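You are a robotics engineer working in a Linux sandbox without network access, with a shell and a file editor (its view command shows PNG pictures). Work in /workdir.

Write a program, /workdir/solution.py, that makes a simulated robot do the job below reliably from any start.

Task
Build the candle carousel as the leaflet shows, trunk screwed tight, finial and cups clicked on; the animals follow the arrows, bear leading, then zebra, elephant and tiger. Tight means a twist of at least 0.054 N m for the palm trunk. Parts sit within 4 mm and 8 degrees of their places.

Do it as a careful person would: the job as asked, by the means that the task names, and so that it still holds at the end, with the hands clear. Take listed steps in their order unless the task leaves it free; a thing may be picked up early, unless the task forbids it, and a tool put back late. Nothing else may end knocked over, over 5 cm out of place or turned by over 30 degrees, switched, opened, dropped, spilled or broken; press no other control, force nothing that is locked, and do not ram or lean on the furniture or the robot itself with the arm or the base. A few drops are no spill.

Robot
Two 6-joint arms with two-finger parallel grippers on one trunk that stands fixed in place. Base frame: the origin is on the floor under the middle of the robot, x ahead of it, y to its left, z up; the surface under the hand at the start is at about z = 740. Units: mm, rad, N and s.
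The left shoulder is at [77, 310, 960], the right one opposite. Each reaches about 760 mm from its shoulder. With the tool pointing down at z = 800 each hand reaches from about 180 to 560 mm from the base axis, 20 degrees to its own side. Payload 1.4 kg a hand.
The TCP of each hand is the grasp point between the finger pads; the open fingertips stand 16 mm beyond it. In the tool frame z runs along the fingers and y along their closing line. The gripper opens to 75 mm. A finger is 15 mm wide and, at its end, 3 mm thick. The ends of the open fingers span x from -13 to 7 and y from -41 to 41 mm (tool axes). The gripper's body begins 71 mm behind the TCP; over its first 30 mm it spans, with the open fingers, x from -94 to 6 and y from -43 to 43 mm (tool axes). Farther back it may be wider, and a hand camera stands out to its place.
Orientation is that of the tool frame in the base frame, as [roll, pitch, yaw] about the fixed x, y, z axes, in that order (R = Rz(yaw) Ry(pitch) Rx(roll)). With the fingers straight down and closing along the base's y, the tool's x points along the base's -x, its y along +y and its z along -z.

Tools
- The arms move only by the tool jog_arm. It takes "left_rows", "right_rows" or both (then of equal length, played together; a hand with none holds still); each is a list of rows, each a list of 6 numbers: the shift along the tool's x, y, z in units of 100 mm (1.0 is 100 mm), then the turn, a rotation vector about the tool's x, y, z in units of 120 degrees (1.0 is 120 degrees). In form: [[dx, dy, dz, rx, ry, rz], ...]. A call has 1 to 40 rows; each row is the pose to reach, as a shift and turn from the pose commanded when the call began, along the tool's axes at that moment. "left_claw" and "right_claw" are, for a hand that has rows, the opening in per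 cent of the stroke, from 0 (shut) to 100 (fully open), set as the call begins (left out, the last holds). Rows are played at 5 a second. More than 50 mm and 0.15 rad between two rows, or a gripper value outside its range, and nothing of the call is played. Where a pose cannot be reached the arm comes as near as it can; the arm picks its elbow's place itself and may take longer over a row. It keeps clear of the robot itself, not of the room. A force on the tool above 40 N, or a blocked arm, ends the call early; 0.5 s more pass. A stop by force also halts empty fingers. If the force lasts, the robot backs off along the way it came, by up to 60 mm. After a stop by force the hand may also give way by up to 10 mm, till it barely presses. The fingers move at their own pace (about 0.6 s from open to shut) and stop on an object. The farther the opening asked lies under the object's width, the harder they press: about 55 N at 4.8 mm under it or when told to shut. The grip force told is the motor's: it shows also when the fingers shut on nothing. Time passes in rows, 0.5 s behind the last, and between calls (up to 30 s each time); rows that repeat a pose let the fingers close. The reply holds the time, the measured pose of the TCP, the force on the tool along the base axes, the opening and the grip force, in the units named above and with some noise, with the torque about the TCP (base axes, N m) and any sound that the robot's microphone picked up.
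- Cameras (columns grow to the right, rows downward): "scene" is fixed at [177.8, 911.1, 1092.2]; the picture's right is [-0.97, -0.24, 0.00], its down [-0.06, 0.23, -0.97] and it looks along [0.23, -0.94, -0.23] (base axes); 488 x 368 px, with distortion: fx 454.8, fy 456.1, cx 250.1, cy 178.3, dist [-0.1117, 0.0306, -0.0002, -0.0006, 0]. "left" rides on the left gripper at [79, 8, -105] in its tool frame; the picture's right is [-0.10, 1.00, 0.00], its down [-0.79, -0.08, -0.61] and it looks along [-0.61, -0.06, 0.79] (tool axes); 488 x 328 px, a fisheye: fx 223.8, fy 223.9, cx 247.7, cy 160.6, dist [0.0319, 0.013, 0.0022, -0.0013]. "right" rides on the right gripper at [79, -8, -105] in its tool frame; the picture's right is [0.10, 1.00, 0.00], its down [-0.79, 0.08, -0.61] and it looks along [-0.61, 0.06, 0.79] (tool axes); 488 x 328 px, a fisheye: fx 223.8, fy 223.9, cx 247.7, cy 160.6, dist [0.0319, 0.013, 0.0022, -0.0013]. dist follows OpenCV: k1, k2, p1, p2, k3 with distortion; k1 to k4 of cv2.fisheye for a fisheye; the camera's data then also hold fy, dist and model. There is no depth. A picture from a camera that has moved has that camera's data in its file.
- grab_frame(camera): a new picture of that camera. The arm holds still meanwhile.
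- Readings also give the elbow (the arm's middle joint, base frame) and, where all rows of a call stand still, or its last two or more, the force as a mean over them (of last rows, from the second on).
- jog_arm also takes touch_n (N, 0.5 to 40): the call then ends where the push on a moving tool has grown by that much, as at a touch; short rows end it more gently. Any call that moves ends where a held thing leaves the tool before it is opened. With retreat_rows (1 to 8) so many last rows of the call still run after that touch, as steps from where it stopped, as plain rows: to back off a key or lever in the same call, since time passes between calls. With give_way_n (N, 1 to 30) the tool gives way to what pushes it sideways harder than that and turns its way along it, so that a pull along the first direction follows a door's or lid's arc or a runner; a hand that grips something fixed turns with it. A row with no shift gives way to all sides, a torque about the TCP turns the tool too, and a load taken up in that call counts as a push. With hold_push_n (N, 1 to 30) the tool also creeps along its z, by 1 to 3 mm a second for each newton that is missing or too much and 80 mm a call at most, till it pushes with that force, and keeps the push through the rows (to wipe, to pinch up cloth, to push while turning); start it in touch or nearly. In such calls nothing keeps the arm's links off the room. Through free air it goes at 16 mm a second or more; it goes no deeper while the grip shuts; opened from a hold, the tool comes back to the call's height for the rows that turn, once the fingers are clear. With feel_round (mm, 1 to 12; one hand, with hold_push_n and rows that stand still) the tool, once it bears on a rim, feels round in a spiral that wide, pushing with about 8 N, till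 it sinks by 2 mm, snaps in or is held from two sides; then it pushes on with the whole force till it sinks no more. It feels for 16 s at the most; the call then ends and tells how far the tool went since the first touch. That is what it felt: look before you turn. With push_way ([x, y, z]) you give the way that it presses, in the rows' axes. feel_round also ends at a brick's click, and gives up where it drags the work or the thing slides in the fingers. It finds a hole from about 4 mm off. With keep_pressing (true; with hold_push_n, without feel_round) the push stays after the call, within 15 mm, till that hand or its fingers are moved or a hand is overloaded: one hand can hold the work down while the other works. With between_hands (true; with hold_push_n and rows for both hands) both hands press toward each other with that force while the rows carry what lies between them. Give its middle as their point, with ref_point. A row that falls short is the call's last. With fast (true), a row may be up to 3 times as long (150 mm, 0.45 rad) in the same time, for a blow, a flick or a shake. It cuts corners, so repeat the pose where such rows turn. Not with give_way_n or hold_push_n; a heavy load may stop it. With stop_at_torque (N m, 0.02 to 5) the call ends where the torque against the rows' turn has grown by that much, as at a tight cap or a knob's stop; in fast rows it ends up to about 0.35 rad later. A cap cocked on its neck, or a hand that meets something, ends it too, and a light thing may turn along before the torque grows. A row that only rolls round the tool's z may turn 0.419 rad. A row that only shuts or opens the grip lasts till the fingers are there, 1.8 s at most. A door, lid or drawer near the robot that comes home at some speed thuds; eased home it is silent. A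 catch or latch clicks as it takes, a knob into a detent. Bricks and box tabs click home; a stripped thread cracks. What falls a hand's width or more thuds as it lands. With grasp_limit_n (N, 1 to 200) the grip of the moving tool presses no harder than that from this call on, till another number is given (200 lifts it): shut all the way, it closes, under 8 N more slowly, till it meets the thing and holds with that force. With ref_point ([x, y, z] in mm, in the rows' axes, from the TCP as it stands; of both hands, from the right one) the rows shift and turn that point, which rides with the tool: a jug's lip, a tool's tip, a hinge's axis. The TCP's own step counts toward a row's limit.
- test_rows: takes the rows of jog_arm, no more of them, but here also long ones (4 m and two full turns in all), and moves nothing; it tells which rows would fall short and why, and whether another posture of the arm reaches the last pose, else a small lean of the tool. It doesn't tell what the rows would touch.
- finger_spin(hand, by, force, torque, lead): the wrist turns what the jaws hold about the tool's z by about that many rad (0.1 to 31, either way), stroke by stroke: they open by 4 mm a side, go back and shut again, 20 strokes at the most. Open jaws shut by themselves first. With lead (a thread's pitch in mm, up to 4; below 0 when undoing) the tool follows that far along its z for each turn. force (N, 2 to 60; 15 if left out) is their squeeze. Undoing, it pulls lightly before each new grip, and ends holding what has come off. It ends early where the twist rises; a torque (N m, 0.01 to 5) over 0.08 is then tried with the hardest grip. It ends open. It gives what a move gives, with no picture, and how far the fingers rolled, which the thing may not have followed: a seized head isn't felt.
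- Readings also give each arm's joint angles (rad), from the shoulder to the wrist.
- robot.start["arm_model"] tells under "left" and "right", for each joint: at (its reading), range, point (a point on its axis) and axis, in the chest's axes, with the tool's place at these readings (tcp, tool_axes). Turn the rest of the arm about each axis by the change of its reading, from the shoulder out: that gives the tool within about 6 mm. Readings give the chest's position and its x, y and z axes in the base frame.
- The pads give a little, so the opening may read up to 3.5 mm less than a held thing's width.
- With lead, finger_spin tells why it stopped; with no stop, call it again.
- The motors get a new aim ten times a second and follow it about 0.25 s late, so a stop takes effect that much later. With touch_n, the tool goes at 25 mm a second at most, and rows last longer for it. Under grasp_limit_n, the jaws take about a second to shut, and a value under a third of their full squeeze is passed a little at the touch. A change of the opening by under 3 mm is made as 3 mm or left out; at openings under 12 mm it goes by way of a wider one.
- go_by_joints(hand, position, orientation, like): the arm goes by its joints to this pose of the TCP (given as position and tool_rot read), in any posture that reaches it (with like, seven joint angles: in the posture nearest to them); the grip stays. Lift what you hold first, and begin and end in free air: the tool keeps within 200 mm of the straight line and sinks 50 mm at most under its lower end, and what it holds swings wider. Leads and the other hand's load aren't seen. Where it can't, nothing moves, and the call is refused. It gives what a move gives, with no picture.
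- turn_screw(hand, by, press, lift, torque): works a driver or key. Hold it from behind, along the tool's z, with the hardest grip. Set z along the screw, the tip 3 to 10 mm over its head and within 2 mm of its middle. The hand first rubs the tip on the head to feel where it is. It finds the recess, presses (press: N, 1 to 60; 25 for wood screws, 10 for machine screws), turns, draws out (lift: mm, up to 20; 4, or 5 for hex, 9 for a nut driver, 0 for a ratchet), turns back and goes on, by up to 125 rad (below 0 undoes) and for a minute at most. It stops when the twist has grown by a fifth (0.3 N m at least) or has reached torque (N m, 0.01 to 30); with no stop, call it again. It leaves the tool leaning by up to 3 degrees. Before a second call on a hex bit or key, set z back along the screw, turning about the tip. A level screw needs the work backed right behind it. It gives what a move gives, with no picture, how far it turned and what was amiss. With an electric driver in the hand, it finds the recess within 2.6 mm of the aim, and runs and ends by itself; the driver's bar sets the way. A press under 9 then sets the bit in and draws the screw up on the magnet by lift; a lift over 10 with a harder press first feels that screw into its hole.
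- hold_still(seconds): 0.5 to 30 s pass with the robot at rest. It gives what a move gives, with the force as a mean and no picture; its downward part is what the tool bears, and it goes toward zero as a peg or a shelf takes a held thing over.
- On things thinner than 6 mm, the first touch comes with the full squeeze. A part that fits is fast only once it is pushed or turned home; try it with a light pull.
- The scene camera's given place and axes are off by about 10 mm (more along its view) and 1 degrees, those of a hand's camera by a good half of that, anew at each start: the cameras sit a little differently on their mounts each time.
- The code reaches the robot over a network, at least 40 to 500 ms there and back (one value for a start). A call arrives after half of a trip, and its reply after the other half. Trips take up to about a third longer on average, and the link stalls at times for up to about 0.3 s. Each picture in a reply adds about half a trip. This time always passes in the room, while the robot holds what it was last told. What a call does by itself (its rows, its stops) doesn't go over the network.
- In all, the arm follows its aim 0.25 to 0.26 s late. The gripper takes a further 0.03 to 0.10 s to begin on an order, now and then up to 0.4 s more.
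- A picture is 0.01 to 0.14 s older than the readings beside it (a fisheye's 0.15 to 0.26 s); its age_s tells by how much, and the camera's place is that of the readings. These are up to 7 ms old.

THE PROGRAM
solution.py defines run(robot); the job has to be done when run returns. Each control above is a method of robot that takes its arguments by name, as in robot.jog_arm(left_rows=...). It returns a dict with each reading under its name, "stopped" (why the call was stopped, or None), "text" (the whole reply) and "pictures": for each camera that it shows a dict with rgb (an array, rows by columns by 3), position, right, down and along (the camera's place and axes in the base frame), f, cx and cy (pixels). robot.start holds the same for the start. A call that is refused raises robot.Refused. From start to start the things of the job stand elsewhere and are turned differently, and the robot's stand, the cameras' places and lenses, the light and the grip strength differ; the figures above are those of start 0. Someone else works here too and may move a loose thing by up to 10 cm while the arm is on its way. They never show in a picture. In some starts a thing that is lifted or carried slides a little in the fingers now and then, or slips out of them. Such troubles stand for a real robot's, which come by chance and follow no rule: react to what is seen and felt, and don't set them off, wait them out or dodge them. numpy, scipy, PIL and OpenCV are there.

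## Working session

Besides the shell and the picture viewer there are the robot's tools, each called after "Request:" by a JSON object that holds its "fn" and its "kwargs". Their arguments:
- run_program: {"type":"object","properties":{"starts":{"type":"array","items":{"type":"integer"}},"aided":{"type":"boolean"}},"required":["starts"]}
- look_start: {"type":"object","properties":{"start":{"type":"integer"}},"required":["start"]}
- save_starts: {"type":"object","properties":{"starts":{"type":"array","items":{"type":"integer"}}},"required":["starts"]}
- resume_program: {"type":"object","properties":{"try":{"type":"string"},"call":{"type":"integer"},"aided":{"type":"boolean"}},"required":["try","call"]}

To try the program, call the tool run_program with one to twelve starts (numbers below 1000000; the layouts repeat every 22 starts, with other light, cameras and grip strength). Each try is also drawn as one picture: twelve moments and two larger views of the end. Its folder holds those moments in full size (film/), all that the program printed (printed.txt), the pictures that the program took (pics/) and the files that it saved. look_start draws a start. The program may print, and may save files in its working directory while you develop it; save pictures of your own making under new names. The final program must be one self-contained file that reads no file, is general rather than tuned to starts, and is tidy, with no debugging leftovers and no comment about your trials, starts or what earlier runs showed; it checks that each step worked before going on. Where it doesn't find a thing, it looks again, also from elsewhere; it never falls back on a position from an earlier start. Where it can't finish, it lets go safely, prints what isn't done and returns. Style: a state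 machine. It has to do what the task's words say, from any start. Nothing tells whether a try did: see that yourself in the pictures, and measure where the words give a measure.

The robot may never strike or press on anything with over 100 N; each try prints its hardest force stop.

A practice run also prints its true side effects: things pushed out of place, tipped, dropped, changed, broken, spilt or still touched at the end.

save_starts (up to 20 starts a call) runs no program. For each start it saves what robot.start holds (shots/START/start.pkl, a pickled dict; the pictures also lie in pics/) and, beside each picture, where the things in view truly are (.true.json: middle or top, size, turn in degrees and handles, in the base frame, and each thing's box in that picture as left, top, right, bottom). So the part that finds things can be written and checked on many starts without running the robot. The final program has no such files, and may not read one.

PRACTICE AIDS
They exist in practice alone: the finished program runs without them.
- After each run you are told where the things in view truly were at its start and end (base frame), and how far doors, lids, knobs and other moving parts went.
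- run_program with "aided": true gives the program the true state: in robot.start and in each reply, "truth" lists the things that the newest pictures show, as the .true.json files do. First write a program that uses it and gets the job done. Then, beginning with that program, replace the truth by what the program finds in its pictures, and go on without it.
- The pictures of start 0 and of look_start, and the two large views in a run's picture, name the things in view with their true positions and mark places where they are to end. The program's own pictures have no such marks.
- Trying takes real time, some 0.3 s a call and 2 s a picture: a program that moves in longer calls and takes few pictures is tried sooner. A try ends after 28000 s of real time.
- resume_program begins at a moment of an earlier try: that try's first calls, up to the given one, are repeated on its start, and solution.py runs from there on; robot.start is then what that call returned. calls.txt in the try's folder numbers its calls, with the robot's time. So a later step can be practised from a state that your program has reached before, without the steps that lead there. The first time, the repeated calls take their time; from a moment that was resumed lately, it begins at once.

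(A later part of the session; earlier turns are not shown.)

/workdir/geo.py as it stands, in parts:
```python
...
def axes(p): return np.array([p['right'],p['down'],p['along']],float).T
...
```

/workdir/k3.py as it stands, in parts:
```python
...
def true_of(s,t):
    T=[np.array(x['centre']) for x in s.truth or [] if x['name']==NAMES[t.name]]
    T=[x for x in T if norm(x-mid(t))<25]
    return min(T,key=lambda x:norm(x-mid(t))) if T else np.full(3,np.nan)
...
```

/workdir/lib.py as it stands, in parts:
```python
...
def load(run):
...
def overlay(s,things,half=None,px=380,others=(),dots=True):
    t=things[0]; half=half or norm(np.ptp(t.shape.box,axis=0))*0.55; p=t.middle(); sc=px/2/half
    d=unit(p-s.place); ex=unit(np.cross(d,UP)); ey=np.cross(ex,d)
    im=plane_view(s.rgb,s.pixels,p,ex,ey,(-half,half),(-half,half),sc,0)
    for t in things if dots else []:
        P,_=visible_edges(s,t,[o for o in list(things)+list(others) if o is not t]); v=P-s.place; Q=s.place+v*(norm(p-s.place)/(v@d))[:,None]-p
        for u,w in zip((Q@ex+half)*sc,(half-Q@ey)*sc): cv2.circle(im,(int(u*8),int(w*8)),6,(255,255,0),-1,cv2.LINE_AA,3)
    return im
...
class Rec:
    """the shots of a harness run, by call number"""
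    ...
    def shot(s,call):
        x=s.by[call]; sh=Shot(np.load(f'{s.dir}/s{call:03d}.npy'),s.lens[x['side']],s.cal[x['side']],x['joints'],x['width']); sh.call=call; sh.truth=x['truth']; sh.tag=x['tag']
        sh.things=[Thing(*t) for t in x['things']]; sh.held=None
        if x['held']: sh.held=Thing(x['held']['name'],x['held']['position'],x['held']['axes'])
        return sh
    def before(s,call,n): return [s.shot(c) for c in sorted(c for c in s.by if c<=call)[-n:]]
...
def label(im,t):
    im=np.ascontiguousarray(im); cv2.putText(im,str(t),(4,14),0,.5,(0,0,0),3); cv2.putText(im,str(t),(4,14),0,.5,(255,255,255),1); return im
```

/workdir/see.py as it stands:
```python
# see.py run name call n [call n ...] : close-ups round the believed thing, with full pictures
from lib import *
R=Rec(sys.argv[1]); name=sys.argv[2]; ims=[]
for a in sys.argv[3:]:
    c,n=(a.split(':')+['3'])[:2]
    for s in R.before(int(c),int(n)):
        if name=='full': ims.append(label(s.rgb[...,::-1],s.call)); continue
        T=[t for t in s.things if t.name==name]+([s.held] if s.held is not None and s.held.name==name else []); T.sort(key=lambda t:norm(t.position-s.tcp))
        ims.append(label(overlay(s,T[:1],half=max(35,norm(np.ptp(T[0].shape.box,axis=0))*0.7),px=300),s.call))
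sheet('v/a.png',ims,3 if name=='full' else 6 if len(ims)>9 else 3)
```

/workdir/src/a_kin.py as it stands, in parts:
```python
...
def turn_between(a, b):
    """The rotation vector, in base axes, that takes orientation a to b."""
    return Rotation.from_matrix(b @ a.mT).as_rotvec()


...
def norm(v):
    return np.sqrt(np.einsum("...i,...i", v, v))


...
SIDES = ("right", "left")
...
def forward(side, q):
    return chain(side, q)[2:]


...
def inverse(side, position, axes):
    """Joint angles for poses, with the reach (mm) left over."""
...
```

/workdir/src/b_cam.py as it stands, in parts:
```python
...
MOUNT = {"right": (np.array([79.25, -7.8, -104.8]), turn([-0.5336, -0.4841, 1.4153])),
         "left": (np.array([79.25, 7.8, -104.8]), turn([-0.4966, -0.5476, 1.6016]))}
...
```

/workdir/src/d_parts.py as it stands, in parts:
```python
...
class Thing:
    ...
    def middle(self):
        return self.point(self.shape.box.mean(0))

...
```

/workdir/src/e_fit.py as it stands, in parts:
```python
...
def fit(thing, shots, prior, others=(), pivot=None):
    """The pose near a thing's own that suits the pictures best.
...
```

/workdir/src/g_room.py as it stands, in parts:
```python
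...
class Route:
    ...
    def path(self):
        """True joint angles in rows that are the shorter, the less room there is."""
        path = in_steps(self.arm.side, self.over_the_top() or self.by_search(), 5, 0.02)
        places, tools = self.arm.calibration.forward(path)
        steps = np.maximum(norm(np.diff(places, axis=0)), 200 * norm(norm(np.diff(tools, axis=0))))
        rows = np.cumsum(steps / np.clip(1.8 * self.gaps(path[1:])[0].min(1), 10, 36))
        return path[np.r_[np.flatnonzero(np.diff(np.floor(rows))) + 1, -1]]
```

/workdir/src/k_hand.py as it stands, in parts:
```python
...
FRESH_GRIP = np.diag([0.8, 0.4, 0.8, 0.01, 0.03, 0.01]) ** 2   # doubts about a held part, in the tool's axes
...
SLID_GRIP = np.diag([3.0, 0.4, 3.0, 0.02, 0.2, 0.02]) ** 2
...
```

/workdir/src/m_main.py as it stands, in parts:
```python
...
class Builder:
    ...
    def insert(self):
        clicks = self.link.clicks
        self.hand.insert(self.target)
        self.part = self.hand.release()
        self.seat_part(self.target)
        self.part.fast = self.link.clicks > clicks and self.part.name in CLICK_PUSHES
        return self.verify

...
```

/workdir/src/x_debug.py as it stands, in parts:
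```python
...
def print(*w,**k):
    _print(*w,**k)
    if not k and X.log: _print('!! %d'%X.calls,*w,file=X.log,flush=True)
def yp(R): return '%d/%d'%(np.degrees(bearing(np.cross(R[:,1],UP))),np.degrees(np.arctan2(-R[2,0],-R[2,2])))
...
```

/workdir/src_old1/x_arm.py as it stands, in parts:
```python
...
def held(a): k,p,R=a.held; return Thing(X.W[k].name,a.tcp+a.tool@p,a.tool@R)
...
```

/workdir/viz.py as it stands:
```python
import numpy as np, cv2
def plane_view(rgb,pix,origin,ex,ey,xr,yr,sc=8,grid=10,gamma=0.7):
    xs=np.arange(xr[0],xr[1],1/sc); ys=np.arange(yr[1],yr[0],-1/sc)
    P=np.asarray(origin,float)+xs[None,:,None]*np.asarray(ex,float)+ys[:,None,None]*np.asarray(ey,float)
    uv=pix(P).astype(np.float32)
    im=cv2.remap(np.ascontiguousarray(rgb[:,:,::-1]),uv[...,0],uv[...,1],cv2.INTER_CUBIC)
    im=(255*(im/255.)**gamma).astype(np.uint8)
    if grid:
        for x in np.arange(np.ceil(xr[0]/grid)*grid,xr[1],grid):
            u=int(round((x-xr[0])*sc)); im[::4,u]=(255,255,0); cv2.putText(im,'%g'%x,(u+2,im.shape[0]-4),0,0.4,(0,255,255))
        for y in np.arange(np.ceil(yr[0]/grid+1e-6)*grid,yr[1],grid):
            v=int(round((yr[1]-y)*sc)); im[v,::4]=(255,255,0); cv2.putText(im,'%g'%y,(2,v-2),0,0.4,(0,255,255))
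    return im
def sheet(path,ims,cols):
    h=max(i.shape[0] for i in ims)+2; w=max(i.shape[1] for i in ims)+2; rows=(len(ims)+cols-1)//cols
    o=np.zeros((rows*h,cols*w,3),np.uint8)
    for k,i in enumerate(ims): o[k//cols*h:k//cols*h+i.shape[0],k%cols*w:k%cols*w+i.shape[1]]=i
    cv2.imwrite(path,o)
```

View /workdir/v/a.png

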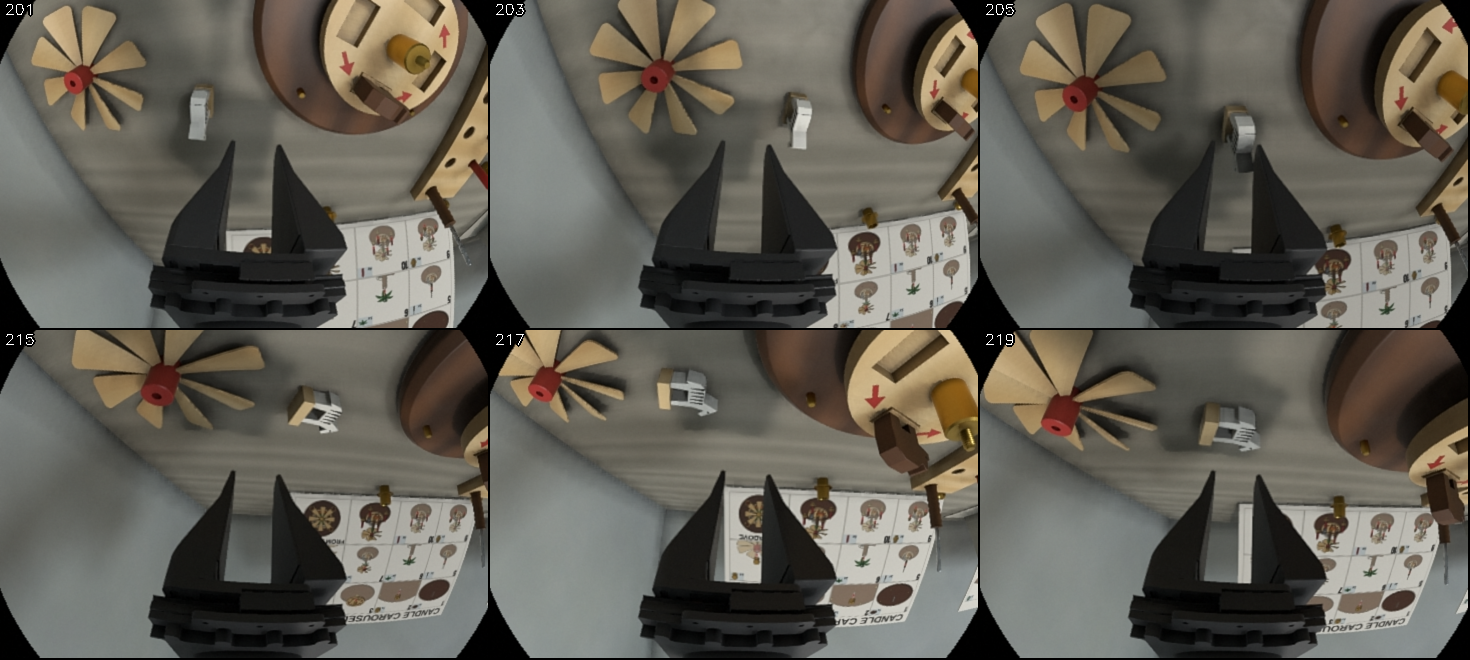

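```bash
cd /workdir; sed -i 's/        ims.append(label(overlay/        if T: ims.append(label(overlay/' see.py; python3 see.py 69 turntable 190; cp v/a.png v/b.png; python3 see.py 71 turntable 164; cp v/a.png v/c.png;  python3 see.py 71 trunk 716; python3 -c "
import cv2,numpy as np
cv2.imwrite('v/a.png',np.vstack([cv2.imread('v/%s.png'%k) for k in 'bca']))"; for s in 74 76 79; do echo "=== $s"; grep -B3 '^!!' runs/048_start$s/log.txt | grep -v '^--' | grep -v -E 'turntable|RECOVER' | cut -c1-150 | awk '!seen[substr($0,index($0,$3),40)]++' | head -34; done
```

```text
=== 74
  154 plan bear [519.  174.  739.9] 15.24 start 1.68 right 180/45 [17.  0. 20.] -> [ 398.8 -103.7  778. ]
154 t197 cpu36 PICK bear
  160 sight bear [517.9 172.8 739.2] moved [-1.1 -1.2 -0.7] [-0.  -0.   0.9] 0.42 0.41
!! 160 pick: the bear is not where it was
243 t312 cpu44 PICK elephant
  250 sight elephant [617.  176.1 739.7] moved [ 1.2 -0.3 -0.4] [-0.   0.  -0.5] 0.47 0.73
  256 gripped elephant [ 2.3 -0.7  6.7] 11.40 [ 0.4 -0.1  0.6] -67/31
!! 256 pick: the left hand cannot reach [618. 179. 805.]
  393 in hand 11.40 [ 0.  -0.1  0.1] [ 0.3 -0.  -0.1] 0.76
  399 peck elephant 63/1 [ 2.1 -1.3  0. ] [-0.6 -0.1  3. ] to [-0.2  0.1  2. ] [-2.  -0.5  5.6] MISS
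!! 400 insert: the elephant does not go in
  997 plan cup [725.3 111.  739.9] 15.78 start 3.35 left 0/59 [24.  0. 24.] -> ('rest', array([ 285., -225.,  740.]))
999 t1262 cpu77 PICK cup
  1006 sight cup [724.  111.2 740.3] moved [-1.4  0.2  0.4] [-0.  0.  0.] 0.43 0.67
!! 1006 pick: the cup is not where it was
  1027 gripped cup [-0.1 -0.6  0.4] 16.60 [-0.3  0.1 -0.7] -20/59
  1029 in hand 16.60 [-0.1  0.1 -0.8] [ 0.1  1.3 -0.2] 0.79
1029 t1294 cpu78 SET_DOWN cup
!! 1029 set_down: no room for the left hand at the cup
!! 1030 recover: no room for the left hand at the cup
1039 t1306 cpu79 FINISH cup
!! 1039 finish: no room for the left hand at the cup
!! 1041 not done: cup, candle, candle, candle, candle
=== 76
  206 sight base [ 432.7 -113.9  740.2] moved [-0.2 -0.1  0.2] [-0.   0.   0.6] 0.57 0.60
  206 in hand 19.00 [ 0.5 -0.  -0.3] [ 0.   0.9 -0. ] 0.74
  323 sight base [ 432.3 -114.7  740.1] moved [-0.1 -0.   0. ] [0. 0. 0.] 0.69 0.84
  323 in hand 19.00 [ 2.2 -0.1 -3.3] [-0.1  0.2 -0.2] 0.67
  430 sight base [ 432.1 -114.2  740. ] moved [-0.4  0.2 -0.1] [ 0.   0.  -0.7] 0.67 0.88
  430 in hand 18.80 [ 0.9 -0.1 -0.5] [-0.4  1.8 -0.4] 0.66
  558 sight base [ 432.7 -114.2  740.2] moved [0.3 0.3 0.1] [0.  0.  0.1] 0.61 0.82
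  558 in hand 19.00 [ 0.2 -0.  -0.2] [0.1 0.4 0. ] 0.71
  668 sight base [ 433.  -113.7  740.3] moved [0.2 0.5 0.3] [-0.   0.   0.8] 0.62 0.87
  668 in hand 18.80 [ 0.6 -0.  -0.4] [ 0.1  1.1 -0. ] 0.67
  764 gripped bear [-0.2 -0.1  0.2] 11.50 [-0.1 -0.1 -0. ] 119/3
  766 in hand 11.50 [ 5.1  0.2 -4.6] [-0.3  8.7 -0.5] 0.69
766 t834 cpu56 INSERT bear
!! 766 insert: no room for the right hand at the bear
  865 in hand 11.20 [ 0.3  0.1 -0.3] [-0.2  0.2 -0.1] 0.66
  871 peck zebra 77/1 [-1.   0.9  0. ] [-2.6 -1.3  3.3] to [-1.3 -1.  -0.1] [-1.2 -0.1  5.8] MISS
  875 in hand 11.20 [ 3.3 -0.1 -7. ] [ 0.1 -5.1  0.5] 0.73
!! 875 recover: no room for the right hand at the zebra
  1376 on seat cup [4.4 6.5 2.1] [ 2.  -1.3  0. ] 0.60 evidence 262.14
  1385 sight base [ 433.1 -114.9  740.4] moved [1.1 0.4 0.3] [ 0.   0.  -0.4] 0.72 0.64
  1385 on seat cup [0.5 4.7 3.1] [-6.6  9.4 -0. ] 0.50 evidence 298.12
!! 1385 verify: the cup does not sit well
  1509 sight base [ 432.6 -118.3  739.9] moved [-1.8 -3.1 -0.1] [ 0.   0.  -1.3] 0.72 0.77
  1509 in hand 16.50 [ 0.8  0.5 -4.4] [-0.4 -0.9  0.3] 0.63
  1515 peck cup -110/51 [0. 0. 0.] [-0.9 -1.5  2.1] to [-0.8 -2.8  0. ] [ 0.7 -0.6  5.8] MISS
!! 1516 insert: no room for the left hand at the cup
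  1681 sight base [ 430.3 -115.8  739.8] moved [ 0.4  0.7 -0.2] [-0.   0.  -0.3] 0.71 0.60
  1681 in hand 15.70 [ 0.2  0.1 -0.2] [-0.1  0.2  0.2] 0.71
  1687 peck cup 91/65 [ 2.1 -1.3  0. ] [-0.4  0.8  2.3] to [ 0.1  0.3 -2.3] [-1.3  0.1  2.1] MISS
!! 1688 insert: the cup does not go in
1699 t1972 cpu94 FINISH cup
!! 1699 finish: no room for the right hand at the cup
!! 1701 not done: cup, candle, candle, candle, candle
=== 79
  482 plan crown [ 315.5 -361.8  739.9] 3.40 start 1.92 right 0/20 [ 8.   0.  28.9] -> [ 479.1 -214.6  878. ]
482 t671 cpu48 PICK crown
  488 sight crown [ 317.  -361.2  739.9] moved [ 1.5  0.6 -0. ] [-0.  0. -0.] 0.51 0.49
!! 496 pick: the fingers shut to 0 mm on the crown
  497 plan crown [ 317.  -361.2  739.9] 4.70 start 3.21 right 0/45 [14.9  0.  24.4] -> [ 479.1 -214.6  878. ]
497 t689 cpu49 PICK crown
  503 sight crown [ 314.6 -355.8  738.9] moved [-2.3  5.3 -1. ] [23.5  5.1 -0. ] 0.20 0.00
!! 503 pick: the crown is not where it was
  729 sight trunk [ 479.2 -213.6  808. ] moved [ 0.3 -0.7  0. ] [-0.1 -0.  -0. ] 0.86 0.21
  729 in hand 19.50 [-0.2  0.1  0.1] [-0.  -0.2 -0. ] 0.87
  735 peck fan 14/25 [ 2.1 -1.3  0. ] [-0.6  1.   1.6] to [ 4.4  1.9 -3.2] [ 0.6 -0.5  5.8] MISS
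!! 736 insert: the fan does not go in
  874 sight base [ 481.  -215.5  741. ] moved [ 1.7 -1.8  1. ] [ 0.   0.  -0.1] 0.66 0.66
  874 in hand 16.30 [ 1.  -0.2 -2.9] [ 0.5 -4.3 -0.7] 0.78
  880 peck cup -40/51 [0. 0. 0.] [-0.  -0.5  1.7] to [ 2.8 -4.3 -0.3] [ 0.6 -0.7  1.7] MISS
!! 881 insert: no room for the left hand at the cup
  1025 gripped cup [-0.  -0.2  3. ] 15.70 [ 0.4 -0.9 -0.4] -40/59
  1027 in hand 15.70 [-1.6  0.5  0.4] [-0.1 -2.9  0.1] 0.81
1027 t1318 cpu74 INSERT cup
!! 1027 insert: no room for the right hand at the cup
  1048 gripped cup [-1.7 -0.2 -0.8] 15.70 [0.3 0.2 1.1] -39/60
  1050 in hand 15.70 [-0.2  0.3 -1.1] [-0.   1.9 -0.1] 0.75
1050 t1343 cpu75 INSERT cup
!! 1051 recover: no room for the right hand at the cup
1060 t1355 cpu76 FINISH cup
!! 1060 finish: no room for the right hand at the cup
!! 1062 not done: cup, cup, candle, candle, candle, candle
```

View /workdir/v/a.png

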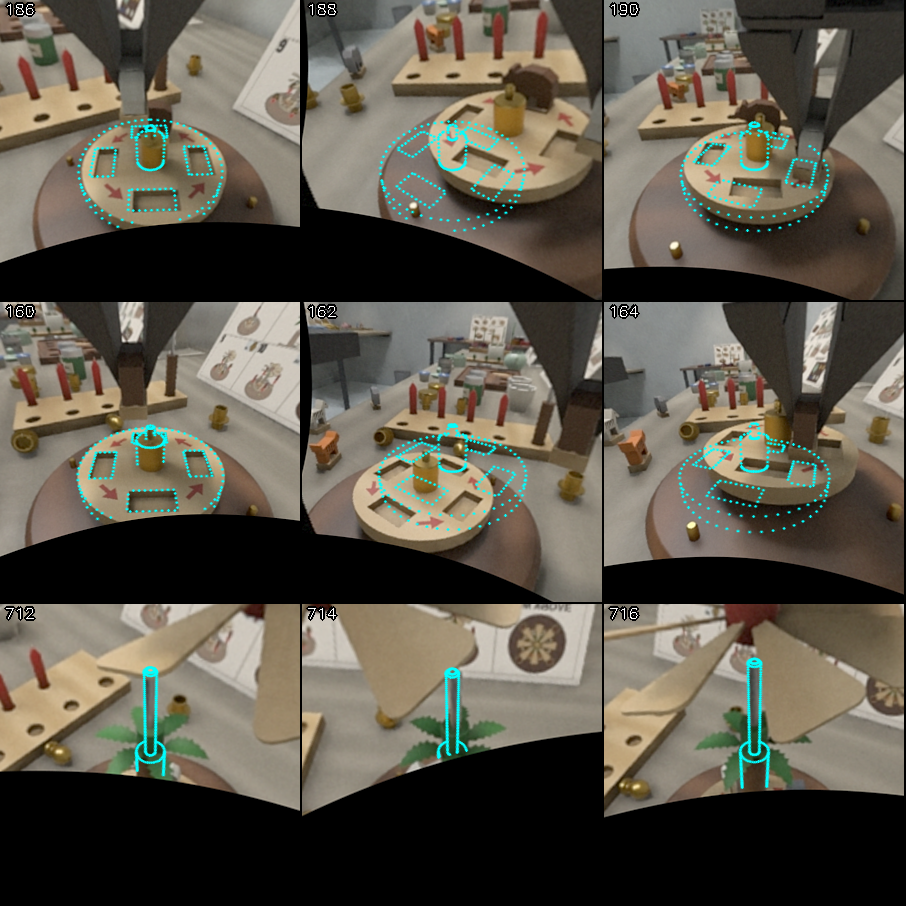

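```bash
cd /workdir; sed -n 184,192p runs/048_start69/calls.txt;  sed -n 158,166p runs/048_start71/calls.txt; cat runs/048_start69/pics/188_right.json | tr -d ' \n'; echo; python3 - <<'EOF'
from lib import *
for run,c in (('69',190),('71',164)):
    R=Rec(run)
    for s in R.before(c,4): print(s.call,s.side,s.tcp,yp(s.tool),np.degrees(s.joints),[t['centre'] for t in s.truth if t['name'].endswith(s.held.name)],s.held.middle(), 'reach',inverse(s.side,*forward(s.side,s.joints))[1])
EOF
```

```text
184 276.6 s grab_frame
185 278.8 s jog_arm
186 279.1 s grab_frame
187 280.8 s jog_arm
188 281.1 s grab_frame
189 282.7 s jog_arm
190 282.9 s grab_frame
191 284.6 s hold_still
192 287.5 s jog_arm
158 212.3 s grab_frame
159 214.7 s jog_arm
160 214.8 s grab_frame
161 216.4 s jog_arm
162 216.6 s grab_frame
163 218.0 s jog_arm
164 218.2 s grab_frame
165 219.6 s hold_still
166 222.2 s jog_arm

184 right [ 417.05 -133.73  795.7 ] 57/29 [ 23.06  22.69  33.3  -87.26  16.54  34.76] [[422.0, -130.0, 788.0]] [ 418.41 -130.52  788.91] reach 218.28977945678452
186 right [ 546.37 -134.5   859.91] 64/31 [ 15.77  39.75 -11.39 -56.68  23.13  48.16] [[550.0, -129.0, 854.0]] [ 547.64 -131.37  853.14] reach 80.43547988556935
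188 right [ 636.15 -169.13  871.26] 64/32 [  9.65  64.42 -59.04 -33.17  25.3   54.39] [[608.0, -169.0, 826.0]] [ 635.3  -165.77  858.94] reach 5.800240090515388
190 right [ 591.62 -155.65  820.85] 64/30 [ 12.26  52.88 -26.11 -52.97  23.79  51.76] [[594.0, -152.0, 807.0]] [ 596.39 -151.22  822.06] reach 48.58001436005793
158 right [ 381.53 -144.4   792.06] 34/35 [ 22.65  20.36  43.88 -95.59   7.92  11.39] [[388.0, -144.0, 784.0]] [ 383.61 -143.3   784.02] reach 258.3866729543849
160 right [ 519.64 -111.55  856.76] 67/37 [ 15.48  42.13 -11.05 -53.43  30.16  47.17] [[525.0, -107.0, 848.0]] [ 519.97 -109.23  848.5 ] reach 81.26099409285462
162 right [ 598.68 -150.    845.84] 67/36 [  9.29  69.52 -60.72 -25.95  32.47  53.51] [[620.0, -144.0, 862.0]] [ 596.82 -147.8   837.01] reach 4.72249368366289
164 right [ 560.3  -130.28  828.38] 67/38 [ 12.13  52.42 -22.89 -50.9   31.65  50.56] [[553.0, -129.0, 809.0]] [ 563.29 -128.18  821.41] reach 54.91463977262839cat: runs/048_start69/pics/188_right.json: No such file or directory
```

```bash
cd /workdir; python3 - <<'EOF'
from lib import *
ims=[]
for run,c,h in (('76',109,70),('76',128,70),('76',212,70),('71',523,45),('79',658,75),('71',358,60),('79',488,45),('79',503,45)):
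    s=Rec(run).shot(c); t=s.held or [t for t in s.things if t.name=='crown'][0]; ims.append(label(overlay(s,[t],half=h,px=370),f'{run} {c}'))
sheet('v/a.png',ims,4)
EOF
sed -n '/PICK turntable/,+4p' runs/048_start76/log.txt | head -5; python3 - <<'EOF'
import sys; sys.path.insert(0,'/workdir')
from k3 import *
R=Rec('76')
for c in (109,111,113,115,124,126,128,141,154,167): s=R.shot(c); print(c,s.held.middle(),true_of(s,s.held),[t['tilt'] for t in s.truth if 'turnt' in t['name']],np.degrees(np.arccos(s.held.axes[2,2])).round(1),s.tcp)
EOF
```

```text
99 t144 cpu34 PICK turntable
  104 sight turntable [ 556.1 -383.7  740.3] moved [0.4 0.7 0.1] [ 0.  -0.   0.1] 0.78 0.89
  107 gripped turntable [-0.4 -0.1  1.2] 19.00 [-0.2 -0.1 -1.6] -5/14
  109 in hand 19.00 [ 4.7  0.1 -7.7] [-0.2  0.3 -0.1] 0.77
109 t156 cpu34 INSERT turntable
109 [ 552.66 -384.3   780.53] [ 552. -384.  781.] [1] 0.4 [ 558.89 -384.54  785.55]
111 [ 471.34 -135.7   864.01] [ 474. -130.  857.] [1] 0.7 [ 476.45 -124.01  862.34]
113 [391.07 -93.68 864.58] [394. -88. 858.] [1] 0.7 [396.54 -81.78 863.84]
115 [ 433.53 -115.16  833.41] [ 436. -110.  827.] [1] 0.4 [ 438.45 -103.98  831.57]
124 [390.37 -94.04 863.02] [393. -88. 856.] [1] 0.5 [395.77 -82.39 861.57]
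126 [ 472.1  -134.64  862.84] [ 475. -129.  857.] [1] 0.5 [ 477.5  -123.36  861.19]
128 [ 434.72 -111.75  835.08] [ 438. -107.  829.] [1] 0.5 [ 440.31 -100.77  834.  ]
141 [ 431.82 -114.28  834.06] [ 435. -109.  828.] [0] 0.2 [ 437.54 -103.27  832.84]
154 [ 432.95 -114.4   831.64] [ 436. -109.  826.] [1] 0.0 [ 438.58 -102.72  830.48]
167 [ 435.37 -112.19  835.14] [ 439. -106.  829.] [0] 0.5 [ 441.4  -100.    834.25]Traceback (most recent call last):
  File "<stdin>", line 4, in <module>
  File "/workdir/lib.py", line 107, in shot
    x=s.by[call]; sh=Shot(np.load(f'{s.dir}/s{call:03d}.npy'),s.lens[x['side']],s.cal[x['side']],x['joints'],x['width']); sh.call=call; sh.truth=x['truth']; sh.tag=x['tag']
      ~~~~^^^^^^
KeyError: 212
```

View /workdir/v/a.png

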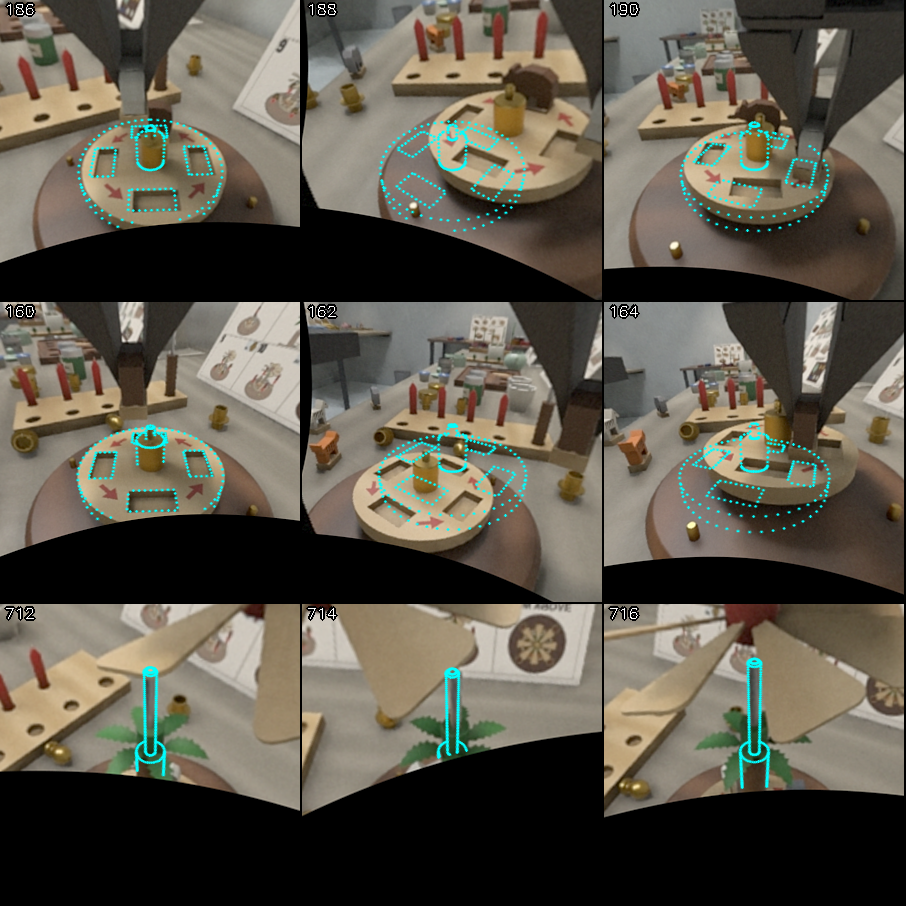

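```bash
cd /workdir; python3 - <<'EOF'
from lib import *
ims=[]
for run,c,h in (('76',109,70),('76',115,70),('76',128,70),('71',523,45),('79',658,75),('71',358,60),('79',488,45),('79',503,45)):
    s=Rec(run).shot(c); t=s.held or [t for t in s.things if t.name=='crown'][0]; ims.append(label(overlay(s,[t],half=h,px=370),f'{run} {c}'))
sheet('v/a.png',ims,4)
EOF
```

```text
(no output)
```

View /workdir/v/a.png

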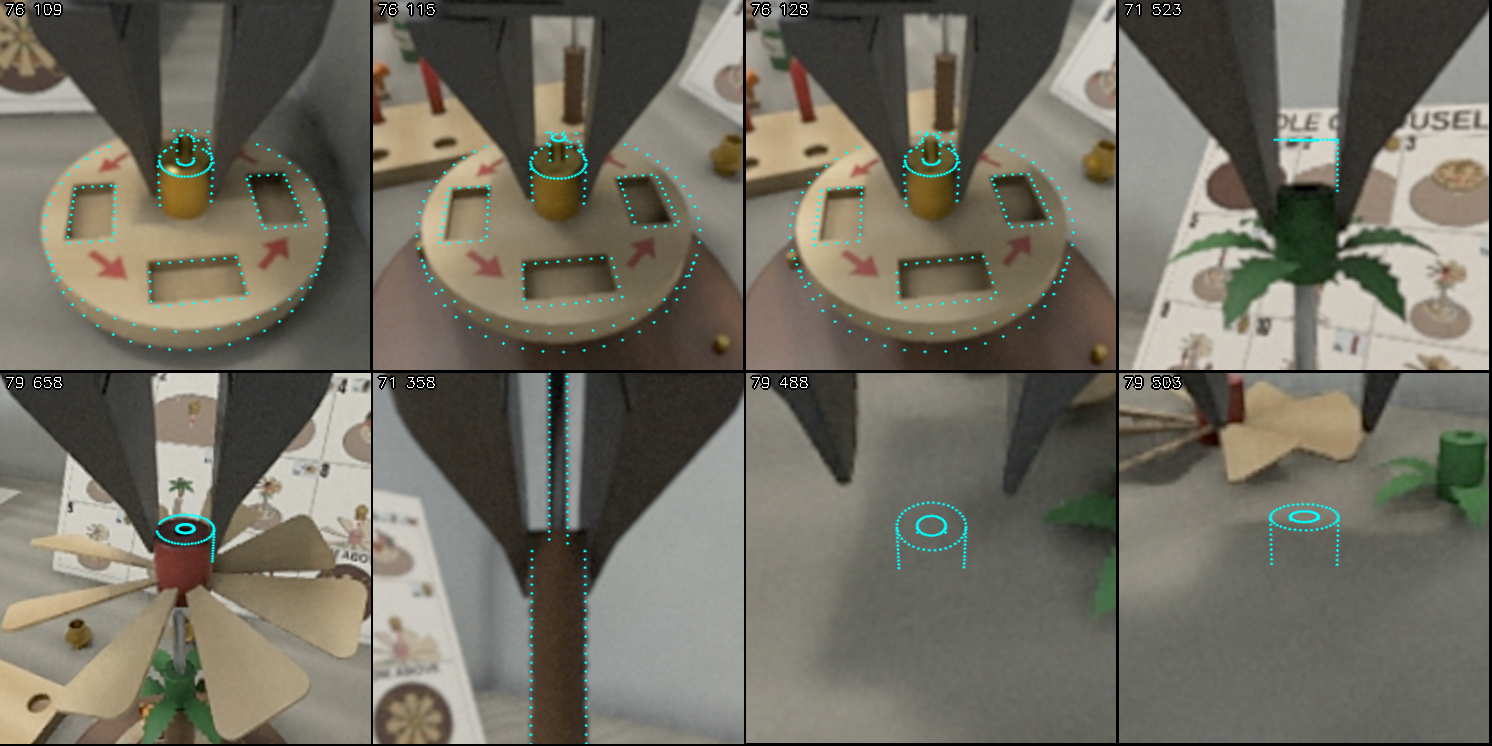

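```bash
cd /workdir; cat > k4.py <<'EOF'
from lib import *
import lib
R=Rec('76')
def show(seen,due,s): print(((seen.position-due.position)@s.tool).round(1),(np.degrees(turn_between(due.axes,seen.axes))@s.tool).round(1),'%.2f'%seen.match,'%.0f'%seen.evidence)
_r=refine
def rr(traces,step,stiffness,total):
    o=_r(traces,step,stiffness,total); print('    start',(step[:3]@s.tool).round(1),'->',(o[1][:3]@s.tool).round(1),'%.2f'%(o[0]/sum(t.weights.sum() for t in traces))); return o
lib.refine=rr
for c in (109,115):
    s=R.shot(c); to_room=np.kron(np.eye(2),s.tool)
    for p in (FRESH_GRIP,SLID_GRIP): show(fit(s.held,[s],to_room@p@to_room.T,pivot=s.tcp+6*s.tool[:,2]),s.held,s)
EOF
python3 k4.py
```

```text
    start [0. 0. 0.] -> [-0.5  0.1 -0.6] 0.73
    start [-0.5  0.4 -1.3] -> [-0.5  0.2 -0.6] 0.74
    start [-0.1 -0.1 -1.6] -> [-0.5  0.1 -0.7] 0.73
    start [0.2 0.1 0.2] -> [-0.5  0.2 -0.6] 0.73
    start [-1.4 -0.4  0.9] -> [-0.5  0.1 -0.5] 0.71
    start [-0.1  0.5 -0.1] -> [-0.5  0.2 -0.5] 0.73
    start [0. 0. 0.] -> [-0. -0. -0.] 0.75
    start [-0.   0.1 -0.3] -> [-0. -0. -0.] 0.75
    start [-0.1 -0.  -0.1] -> [-0. -0. -0.] 0.75
    start [0. 0. 0.] -> [0. 0. 0.] 0.75
[-0.5  0.2 -0.7] [-0.2  0.1 -0.1] 0.75 219
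    start [0. 0. 0.] -> [-0.3  0.1 -1.4] 0.73
    start [-0.5  0.3 -2.4] -> [-0.2  0.1 -1.7] 0.74
    start [ 0.6  0.3 -1.1] -> [-0.2  0.1 -1.5] 0.74
    start [-0.8 -0.1 -1.8] -> [-0.3  0.1 -1.5] 0.73
    start [ 0.4 -0.5 -1.9] -> [-0.2  0.1 -1.8] 0.73
    start [-1.2  0.3 -0.7] -> [-0.2  0.1 -2. ] 0.72
    start [0. 0. 0.] -> [ 0. -0. -0.] 0.77
    start [ 0.   0.  -0.5] -> [ 0.  -0.  -0.3] 0.76
    start [0.1 0.  0. ] -> [-0. -0.  0.] 0.76
    start [0. 0. 0.] -> [-0. -0. -0.] 0.77
[-0.2  0.2 -1.8] [-0.2  0.2 -0.1] 0.77 219
    start [0. 0. 0.] -> [-0.2  0.1  0.6] 0.41
    start [-2.  -0.4  1.2] -> [-0.7 -0.2  0.2] 0.47
    start [-1.7  0.   1.9] -> [-0.7  0.3  0.9] 0.73
    start [1.3 0.7 1.6] -> [0.9 0.2 1.1] 0.42
    start [-0.1 -0.9 -0.9] -> [-0.5 -0.3  0.2] 0.46
    start [-1.1  0.9  0.5] -> [-0.6  0.5  0.6] 0.56
    start [0. 0. 0.] -> [-0.1  0.  -0.1] 0.73
    start [-0.3 -0.  -0. ] -> [-0.  -0.  -0.3] 0.64
    start [0.4 0.1 0.1] -> [-0.   0.  -0.1] 0.73
    start [0. 0. 0.] -> [ 0.1 -0.   0. ] 0.70
[-0.5  0.3  0.6] [-0.3  0.7 -0.1] 0.70 219
    start [0. 0. 0.] -> [-1.4  0.1  2.6] 0.41
    start [-2.7  0.   4. ] -> [-2.6  0.4  4. ] 0.73
    start [-3.5  0.4  1.9] -> [-3.1  0.3  2.9] 0.58
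    start [-2.7  0.8  2.9] -> [-2.5  0.4  3.6] 0.66
    start [-4.1 -0.5  3.3] -> [-3.1  0.2  3.5] 0.58
    start [-4.7  0.2  2.1] -> [-3.7  0.2  2.1] 0.51
    start [0. 0. 0.] -> [-0.2  0.  -0.1] 0.73
    start [-1.4  0.1  1.7] -> [-0.2  0.  -0.1] 0.73
    start [-0.9  0.2  0.1] -> [-0.2  0.  -0.1] 0.73
    start [0. 0. 0.] -> [ 0. -0.  0.] 0.73
[-2.7  0.4  3.8] [-0.5  0.4 -0.1] 0.73 220
```

```bash
cd /workdir; grep -m1 'plan turntable' runs/048_start76/log.txt; sed -n 104,111p runs/048_start76/calls.txt; python3 - <<'EOF'
from lib import *
R=Rec('76')
for c in (104,109,111,113,115,124):
    s=R.shot(c); print(c,s.tcp,yp(s.tool), None if s.held is None else (s.held.position-s.tcp)@s.tool)
import json
for f in sorted(glob.glob(R.dir+'/pics/*right.json'))[:3]: j=json.load(open(f)); print(f,{k:j[k] for k in j if k in('f','fy','cx','cy','age_s')})
EOF
```

```text
  99 plan turntable [ 555.7 -384.4  740.1] 1.35 start 0.95 right 0/14 [ 6.5  0.  31.1] -> [ 433.2 -113.9  774.1]
104 150.4 s grab_frame
105 151.9 s jog_arm
106 152.9 s jog_arm
107 153.9 s jog_arm
108 155.6 s jog_arm
109 155.7 s grab_frame
110 158.6 s jog_arm
111 158.7 s grab_frame
104 [ 563.46 -382.46  793.43] -5/15 None
109 [ 558.89 -384.54  785.55] -5/14 [12.75 -0.31 24.1 ]
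111 [ 476.45 -124.01  862.34] 61/14 [17.46 -1.04 16.01]
113 [396.54 -81.78 863.84] 61/14 [18.06 -0.81 16.78]
115 [ 438.45 -103.98  831.57] 61/14 [16.84 -0.99 15.93]
124 [395.77 -82.39 861.57] 61/15 [17.65 -0.68 16.  ]
/workdir/runs/048_start76/pics/000_right.json {'f': 223.8, 'cx': 247.7, 'cy': 160.6, 'fy': 223.9, 'age_s': 0.247}
/workdir/runs/048_start76/pics/007_right.json {'f': 223.8, 'cx': 247.7, 'cy': 160.6, 'fy': 223.9, 'age_s': 0.231}
/workdir/runs/048_start76/pics/009_right.json {'f': 223.8, 'cx': 247.7, 'cy': 160.6, 'fy': 223.9, 'age_s': 0.251}
```

```bash
cd /workdir; ls shots | tr '\n' ' '; python3 - <<'EOF'
from lib import *
for n in sorted(os.listdir('shots'),key=int)[:8]:
    d=pickle.load(open(f'shots/{n}/start.pkl','rb'))
    o=[]
    for side in SIDES:
        p=d['pictures'][side]; T=Rotation.from_euler('xyz',d[side+'_tool_rot']).as_matrix()
        o+=[((np.array(p['position'])-d[side+'_position'])@T).round(1),np.degrees(turn_between(T@MOUNT[side][1],np.array([p['right'],p['down'],p['along']]).T)@T).round(2),p['f']]
    print(n,*o)
for run in '67 69 71 72 73 74 76 79 83 84'.split():
    R=Rec(run); o=[]
    for side in SIDES: o.append(R.cal[side].values[6:9].round(1))
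    x=next(x for x in R.d if x['held']); s=R.shot(x['call'])
    print(run,*o,s.side,((s.held.position-s.tcp)@s.tool).round(1),[l.split('->')[0].split('[')[-1] for l in open(R.dir+'/log.txt') if ' plan ' in l or ' fetch ' in l][0])
EOF
```

```text
0 1 10 11 12 13 14 15 16 17 18 19 2 20 21 22 23 24 25 26 27 28 29 3 30 31 32 33 34 35 36 37 38 39 4 5 6 7 8 9 0 [  79.1   -7.5 -104.7] [ 0.04 -0.01 -0.03] 223.8 [  79.7    8.2 -105.2] [ 0.14 -0.12 -0.04] 223.8
1 [  79.1   -7.6 -104.6] [ 0.04 -0.07  0.05] 223.8 [  79.     8.5 -105.3] [ 0.07 -0.02  0.05] 223.8
2 [  79.2   -7.5 -104.7] [ 0.09 -0.03 -0.12] 223.8 [  79.6    8.  -105.2] [ 0.08  0.   -0.15] 223.8
3 [  79.3   -7.4 -104.6] [0.04 0.05 0.05] 223.8 [  79.5    8.3 -104.9] [ 0.11 -0.   -0.03] 223.8
4 [  79.2   -7.6 -104.7] [-0.02 -0.07 -0.03] 223.8 [  79.8    8.1 -105.1] [ 0.05 -0.03  0.05] 223.8
5 [  78.9   -8.  -104.7] [-0.04 -0.01 -0.01] 223.8 [  79.1    8.6 -105.3] [-0.05 -0.01  0.1 ] 223.8
6 [  79.2   -7.4 -104.6] [-0.07 -0.07  0.03] 223.8 [  80.     8.4 -105.4] [-0.05 -0.08 -0.01] 223.8
7 [  79.4   -7.8 -104.4] [0.04 0.01 0.05] 223.8 [  79.     7.4 -105.4] [-0.01  0.09  0.05] 223.8
67 [-6.4  1.7 13.3] [-7.3  2.6  1.2] right [ 4.4  0.1 21.6]  5.6  0.  22.3] 
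69 [-4.9  2.2 -4.2] [-2.2 -0.6 -3.6] right [ 4.7  0.3 18.9]  4.6  0.  19.5] 
71 [-2.9  3.2  7.6] [-4.1  2.3  0.4] right [ 3.  -1.1 19.3]  5.3  0.  19.2] 
72 [ 2.2  0.8 -2.5] [-1.1  0.8  7.6] right [ 1.5 -0.3 19.9]  3.8  0.  19.7] 
73 [ 3.2  2.6 -4.2] [-0.1  6.3 -4.1] right [10.6  0.6 19.2]  6.7  0.  18.4] 
74 [-4.7 -0.   7.6] [ 1.  -3.8 -9.7] right [ 3.1  0.6 19.3]  3.1  0.  19.9] 
76 [ 15.9  -0.8 -19.8] [ 5.4 -0.2 -5. ] right [10.3 -0.6 11.9]  3.1  0.  19.9] 
79 [-2.1 -2.3 -7.4] [ 6.6  0.6 -4.7] right [ 5.5 -0.1 17.7]  7.9  0.  17.4] 
83 [  2.    4.9 -11.2] [-2.6 -3.5  4. ] right [3.5 8.  9.8]  679.3 -408.6  749.9] 5.67 start 2.09 right width 21.00 hold 1.95 
84 [ 6.1 -3.2 -4.5] [-2.9  2.7 -2.1] right [ 3.1  0.7 18.5]  3.8  0.  19.7] 
```

Request:
{"fn": "save_starts", "kwargs": {"starts": [67,71,74,76,83]}}

```text
shots/67: start.pkl, pics/000_scene.true.json, pics/000_right.true.json, pics/000_left.true.json
shots/71: start.pkl, pics/000_scene.true.json, pics/000_right.true.json, pics/000_left.true.json
shots/74: start.pkl, pics/000_scene.true.json, pics/000_right.true.json, pics/000_left.true.json
shots/76: start.pkl, pics/000_scene.true.json, pics/000_right.true.json, pics/000_left.true.json
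shots/83: start.pkl, pics/000_scene.true.json, pics/000_right.true.json, pics/000_left.true.json
```

```bash
cd /workdir; python3 - <<'EOF'
from lib import *
for n in sorted(os.listdir('shots'),key=int):
    d=pickle.load(open(f'shots/{n}/start.pkl','rb'))
    o=[]
    for side in SIDES:
        p=d['pictures'][side]; T=Rotation.from_euler('xyz',d[side+'_tool_rot']).as_matrix()
        o+=[((np.array(p['position'])-d[side+'_position'])@T-MOUNT[side][0]).round(1),np.degrees(turn_between(T@MOUNT[side][1],np.array([p['right'],p['down'],p['along']]).T)@T).round(1),p['f']]
    if int(n)>40 or max(norm(o[0]),norm(o[3]))>1.2: print(n,*o)
EOF
cat src/c_cal.py
```

```text
9 [ 0.2  0.2 -0.1] [-0.   0.1 -0. ] 223.8 [-1.6  0.1  2. ] [-0.1 -0.   0. ] 223.8
36 [-1.   0.3  1.3] [ 0.   0.1 -0.1] 223.8 [ 0.4  0.4 -0.4] [ 0.   0.1 -0.1] 223.8
67 [ 0.2 -0.1  0.2] [0.  0.1 0. ] 223.8 [-0.2 -0.6 -0.2] [-0.   0.  -0.1] 223.8
71 [-0.   0.5 -0. ] [ 0.   0.1 -0.1] 223.8 [ 0.7  0.3 -0.6] [0.  0.1 0. ] 223.8
74 [ 0.  -0.1  0.1] [-0.1  0.1  0.1] 223.8 [-0.2 -0.8 -0.2] [-0.1  0.   0. ] 223.8
76 [-6.3  0.6  8.2] [-0.  -0.1 -0. ] 223.8 [-0.1 -0.7 -0.5] [-0.  -0.1 -0.1] 223.8
83 [-0.2  0.4  0.3] [-0.1 -0.   0. ] 223.8 [ 0.4  0.3 -0.6] [-0.  -0.1  0.1] 223.8

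# -------------------------------------------------------- self-calibration

JOINT_SLACK = np.array([0.8, 0.5, 0.5, 0.5, 0.6, 0.5]) * 1e-3


def features(shot):
    """Rays and descriptors of the corners that a picture shows beside the hand."""
    sift = cv2.SIFT_create(contrastThreshold=0.015, enable_precise_upscale=True)
    points, codes = sift.detectAndCompute(cv2.cvtColor(shot.rgb, cv2.COLOR_RGB2GRAY),
                                          (~hand_mask(shot, 6)).astype(np.uint8))
    small = [i for i, point in enumerate(points) if point.size < 10]
    if len(small) < 2:
        return np.tile(UP, (2, 1)), np.zeros((2, 128), np.float32)
    codes = codes[small]
    return shot.lens.rays(np.array([points[i].pt for i in small])), np.sqrt(codes / codes.sum(1, keepdims=True))


def match_features(codes):
    """Pairs of feature numbers that look alike, counted through all pictures."""
    first = np.cumsum([0] + [len(c) for c in codes])
    pairs = []
    for i in range(len(codes)):
        for j in range(i):
            alike = codes[i] @ codes[j].T
            rows, best = np.arange(len(alike)), alike.argmax(1)
            mutual = alike.argmax(0)[best] == rows
            score = alike[rows, best]
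            alike[rows, best] = 0
            good = mutual & (1 - score < 0.55 * (1 - alike.max(1)))
            pairs.append(np.stack([first[i] + rows[good], first[j] + best[good]], 1))
    return np.vstack(pairs)


def link_tracks(shots, shot_of, rays, pairs, tolerance):
    """Joins the pairs whose rays meet into points seen thrice or more."""
    origins = np.array([s.place for s in shots])[shot_of]
    ways = np.einsum("nij,nj->ni", np.array([s.axes for s in shots])[shot_of], rays)
    a, b = pairs.T
    normal, base = np.cross(ways[a], ways[b]), origins[b] - origins[a]
    square = np.maximum((normal ** 2).sum(1), 1e-9)
    along_a = (np.cross(base, ways[b]) * normal).sum(1) / square
    along_b = (np.cross(base, ways[a]) * normal).sum(1) / square
    end_a, end_b = origins[a] + ways[a] * along_a[:, None], origins[b] + ways[b] * along_b[:, None]
    meet = ((np.minimum(along_a, along_b) > 60) & (np.maximum(along_a, along_b) < 1000)
            & (norm(end_a - end_b) < tolerance * (along_a + along_b) / 2) & (end_a[:, 2] > TABLE - 20 - 800 * tolerance))
    graph = sparse.coo_matrix((np.ones(meet.sum()), (a[meet], b[meet])), shape=(len(rays),) * 2)
    label = sparse.csgraph.connected_components(graph, directed=False)[1]
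    key = label * len(shots) + shot_of
    keep = np.bincount(key)[key] == 1
    keep &= np.bincount(label[keep], minlength=label.max() + 1)[label] >= 3
    point_of = np.unique(label[keep], return_inverse=True)[1]
    across = np.eye(3) - ways[keep, :, None] * ways[keep, None]
    matrices = sum_by(point_of, across) + 1e-6 * np.eye(3)
    targets = sum_by(point_of, np.einsum("nij,nj->ni", across, origins[keep]))
    return keep, point_of, np.linalg.solve(matrices, targets[..., None])[..., 0]


def sum_by(index, values, count=None):
    total = np.zeros((count or index.max() + 1,) + values.shape[1:])
    np.add.at(total, index, values)
    return total


def adjust_bundle(shots, calibrations, shot_of, point_of, rays, points, scale):
    """One Gauss-Newton step on the calibrations, the pictures' joints and the points."""
    count, focal = len(shots), shots[0].lens.focal[0]
    to_point = points[point_of] - np.array([s.place for s in shots])[shot_of]
    way = unit(to_point)
    seen = np.einsum("nij,nj->ni", np.array([s.axes for s in shots])[shot_of], rays)
    error = (way - seen) * focal
    weight = (1 / (1 + (norm(error) / scale) ** 2) / max(0.7 * scale, 0.5))[:, None, None]
    by_point = weight * (np.eye(3) - way[:, :, None] * way[:, None]) * (focal / norm(to_point))[:, None, None]
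    by_camera = np.concatenate([-by_point, weight * skew(seen) * focal], 2)
    weighted = error[..., None] * weight
    point_inverse = np.linalg.inv(sum_by(point_of, by_point.mT @ by_point) + 1e-6 * np.eye(3))
    point_slope = sum_by(point_of, by_point.mT @ weighted)[..., 0]
    coupling = np.zeros((count, 6, len(points), 3))
    coupling[shot_of, :, point_of, :] = by_camera.mT @ by_point
    eased = np.einsum("apj,pjk->apk", coupling.reshape(6 * count, -1, 3), point_inverse).reshape(6 * count, -1)
    coupling = coupling.reshape(6 * count, -1)
    normal = linalg.block_diag(*sum_by(shot_of, by_camera.mT @ by_camera, count)) - eased @ coupling.T
    slope = sum_by(shot_of, by_camera.mT @ weighted, count).ravel() - eased @ point_slope.ravel()

    size = len(Calibration.USUAL)
    link = np.zeros((6 * count, 2 * size + 6 * count))
    for i, shot in enumerate(shots):
        calibration = shot.calibration
        tcp, tool = forward(shot.side, shot.true_joints)
        by_joint = jacobian(shot.side, shot.true_joints, tcp + tool @ calibration.mount()[0])
        by_tilt = np.vstack([np.cross(np.eye(2, 3), shot.place - calibration.middle).T, np.eye(3, 2)])
        by_value = np.hstack([by_joint, np.kron(np.eye(2), shot.tool), np.eye(6, 3), by_tilt])
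        by_value[:3, :6] -= calibration.lever
        first = size * SIDES.index(shot.side)
        link[6 * i:6 * i + 6, first:first + size] = by_value
        link[6 * i:6 * i + 6, 2 * size + 6 * i:2 * size + 6 * i + 6] = by_joint
    state = np.concatenate([c.values for c in calibrations] + [s.slack for s in shots])
    usual = np.r_[np.tile(Calibration.USUAL, 2), np.zeros(6 * count)]
    prior = np.r_[np.tile(Calibration.SPREAD, 2), np.tile(JOINT_SLACK, count)] ** -2
    step = -np.linalg.solve(link.T @ normal @ link + np.diag(prior), link.T @ slope + prior * (state - usual))
    state += step
    for calibration, values in zip(calibrations, state[:2 * size].reshape(2, size)):
        calibration.values = values
    for shot, slack in zip(shots, state[2 * size:].reshape(count, 6)):
        shot.slack = slack
        shot.locate()
    pull = point_slope + (coupling.T @ (link @ step)).reshape(-1, 3)
    return points - np.einsum("pjk,pk->pj", point_inverse, pull), norm(error)


def calibrate(shots, calibrations):
    """Fits both arms' calibrations to the pictures; gives each picture's count of agreeing corners."""
    rays, codes = zip(*(features(s) for s in shots))
    shot_of = np.repeat(np.arange(len(shots)), [len(r) for r in rays])
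    rays, pairs = np.vstack(rays), match_features(codes)
    for tolerance, scales in ((0.12, (30, 20, 12, 8, 5, 3, 2)), (0.012, (2, 1.5, 1, 1, 1))):
        keep, point_of, points = link_tracks(shots, shot_of, rays, pairs, tolerance)
        for scale in scales:
            points, error = adjust_bundle(shots, calibrations, shot_of[keep], point_of, rays[keep], points, scale)
    return np.bincount(shot_of[keep][error < 1], minlength=len(shots))


def level(shots, calibrations, feet):
    """Tilts and lifts both arms' frames so that points known to lie on the table do; gives that plane."""
    design = np.c_[np.ones(len(feet)), feet[:, :2] - [450, -100]]
    weights = np.ones(len(feet))
    for _ in range(6):
        weighted = design.T * weights / 0.5 ** 2
        plane = np.linalg.solve(weighted @ design + np.diag(np.array([6.0, 0.01, 0.01]) ** -2), weighted @ (feet[:, 2] - TABLE))
        weights = 1 / (1 + (feet[:, 2] - TABLE - design @ plane) ** 2)
    tilt, pivot = np.array([-plane[2], plane[1], 0.0]), np.array([450, -100, TABLE + plane[0]])
    for calibration in calibrations:
        calibration.values[12:15] += np.cross(tilt, calibration.middle - pivot) - plane[0] * UP
        calibration.values[15:] += tilt[:2]
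    for shot in shots:
        shot.locate()
    return plane
```

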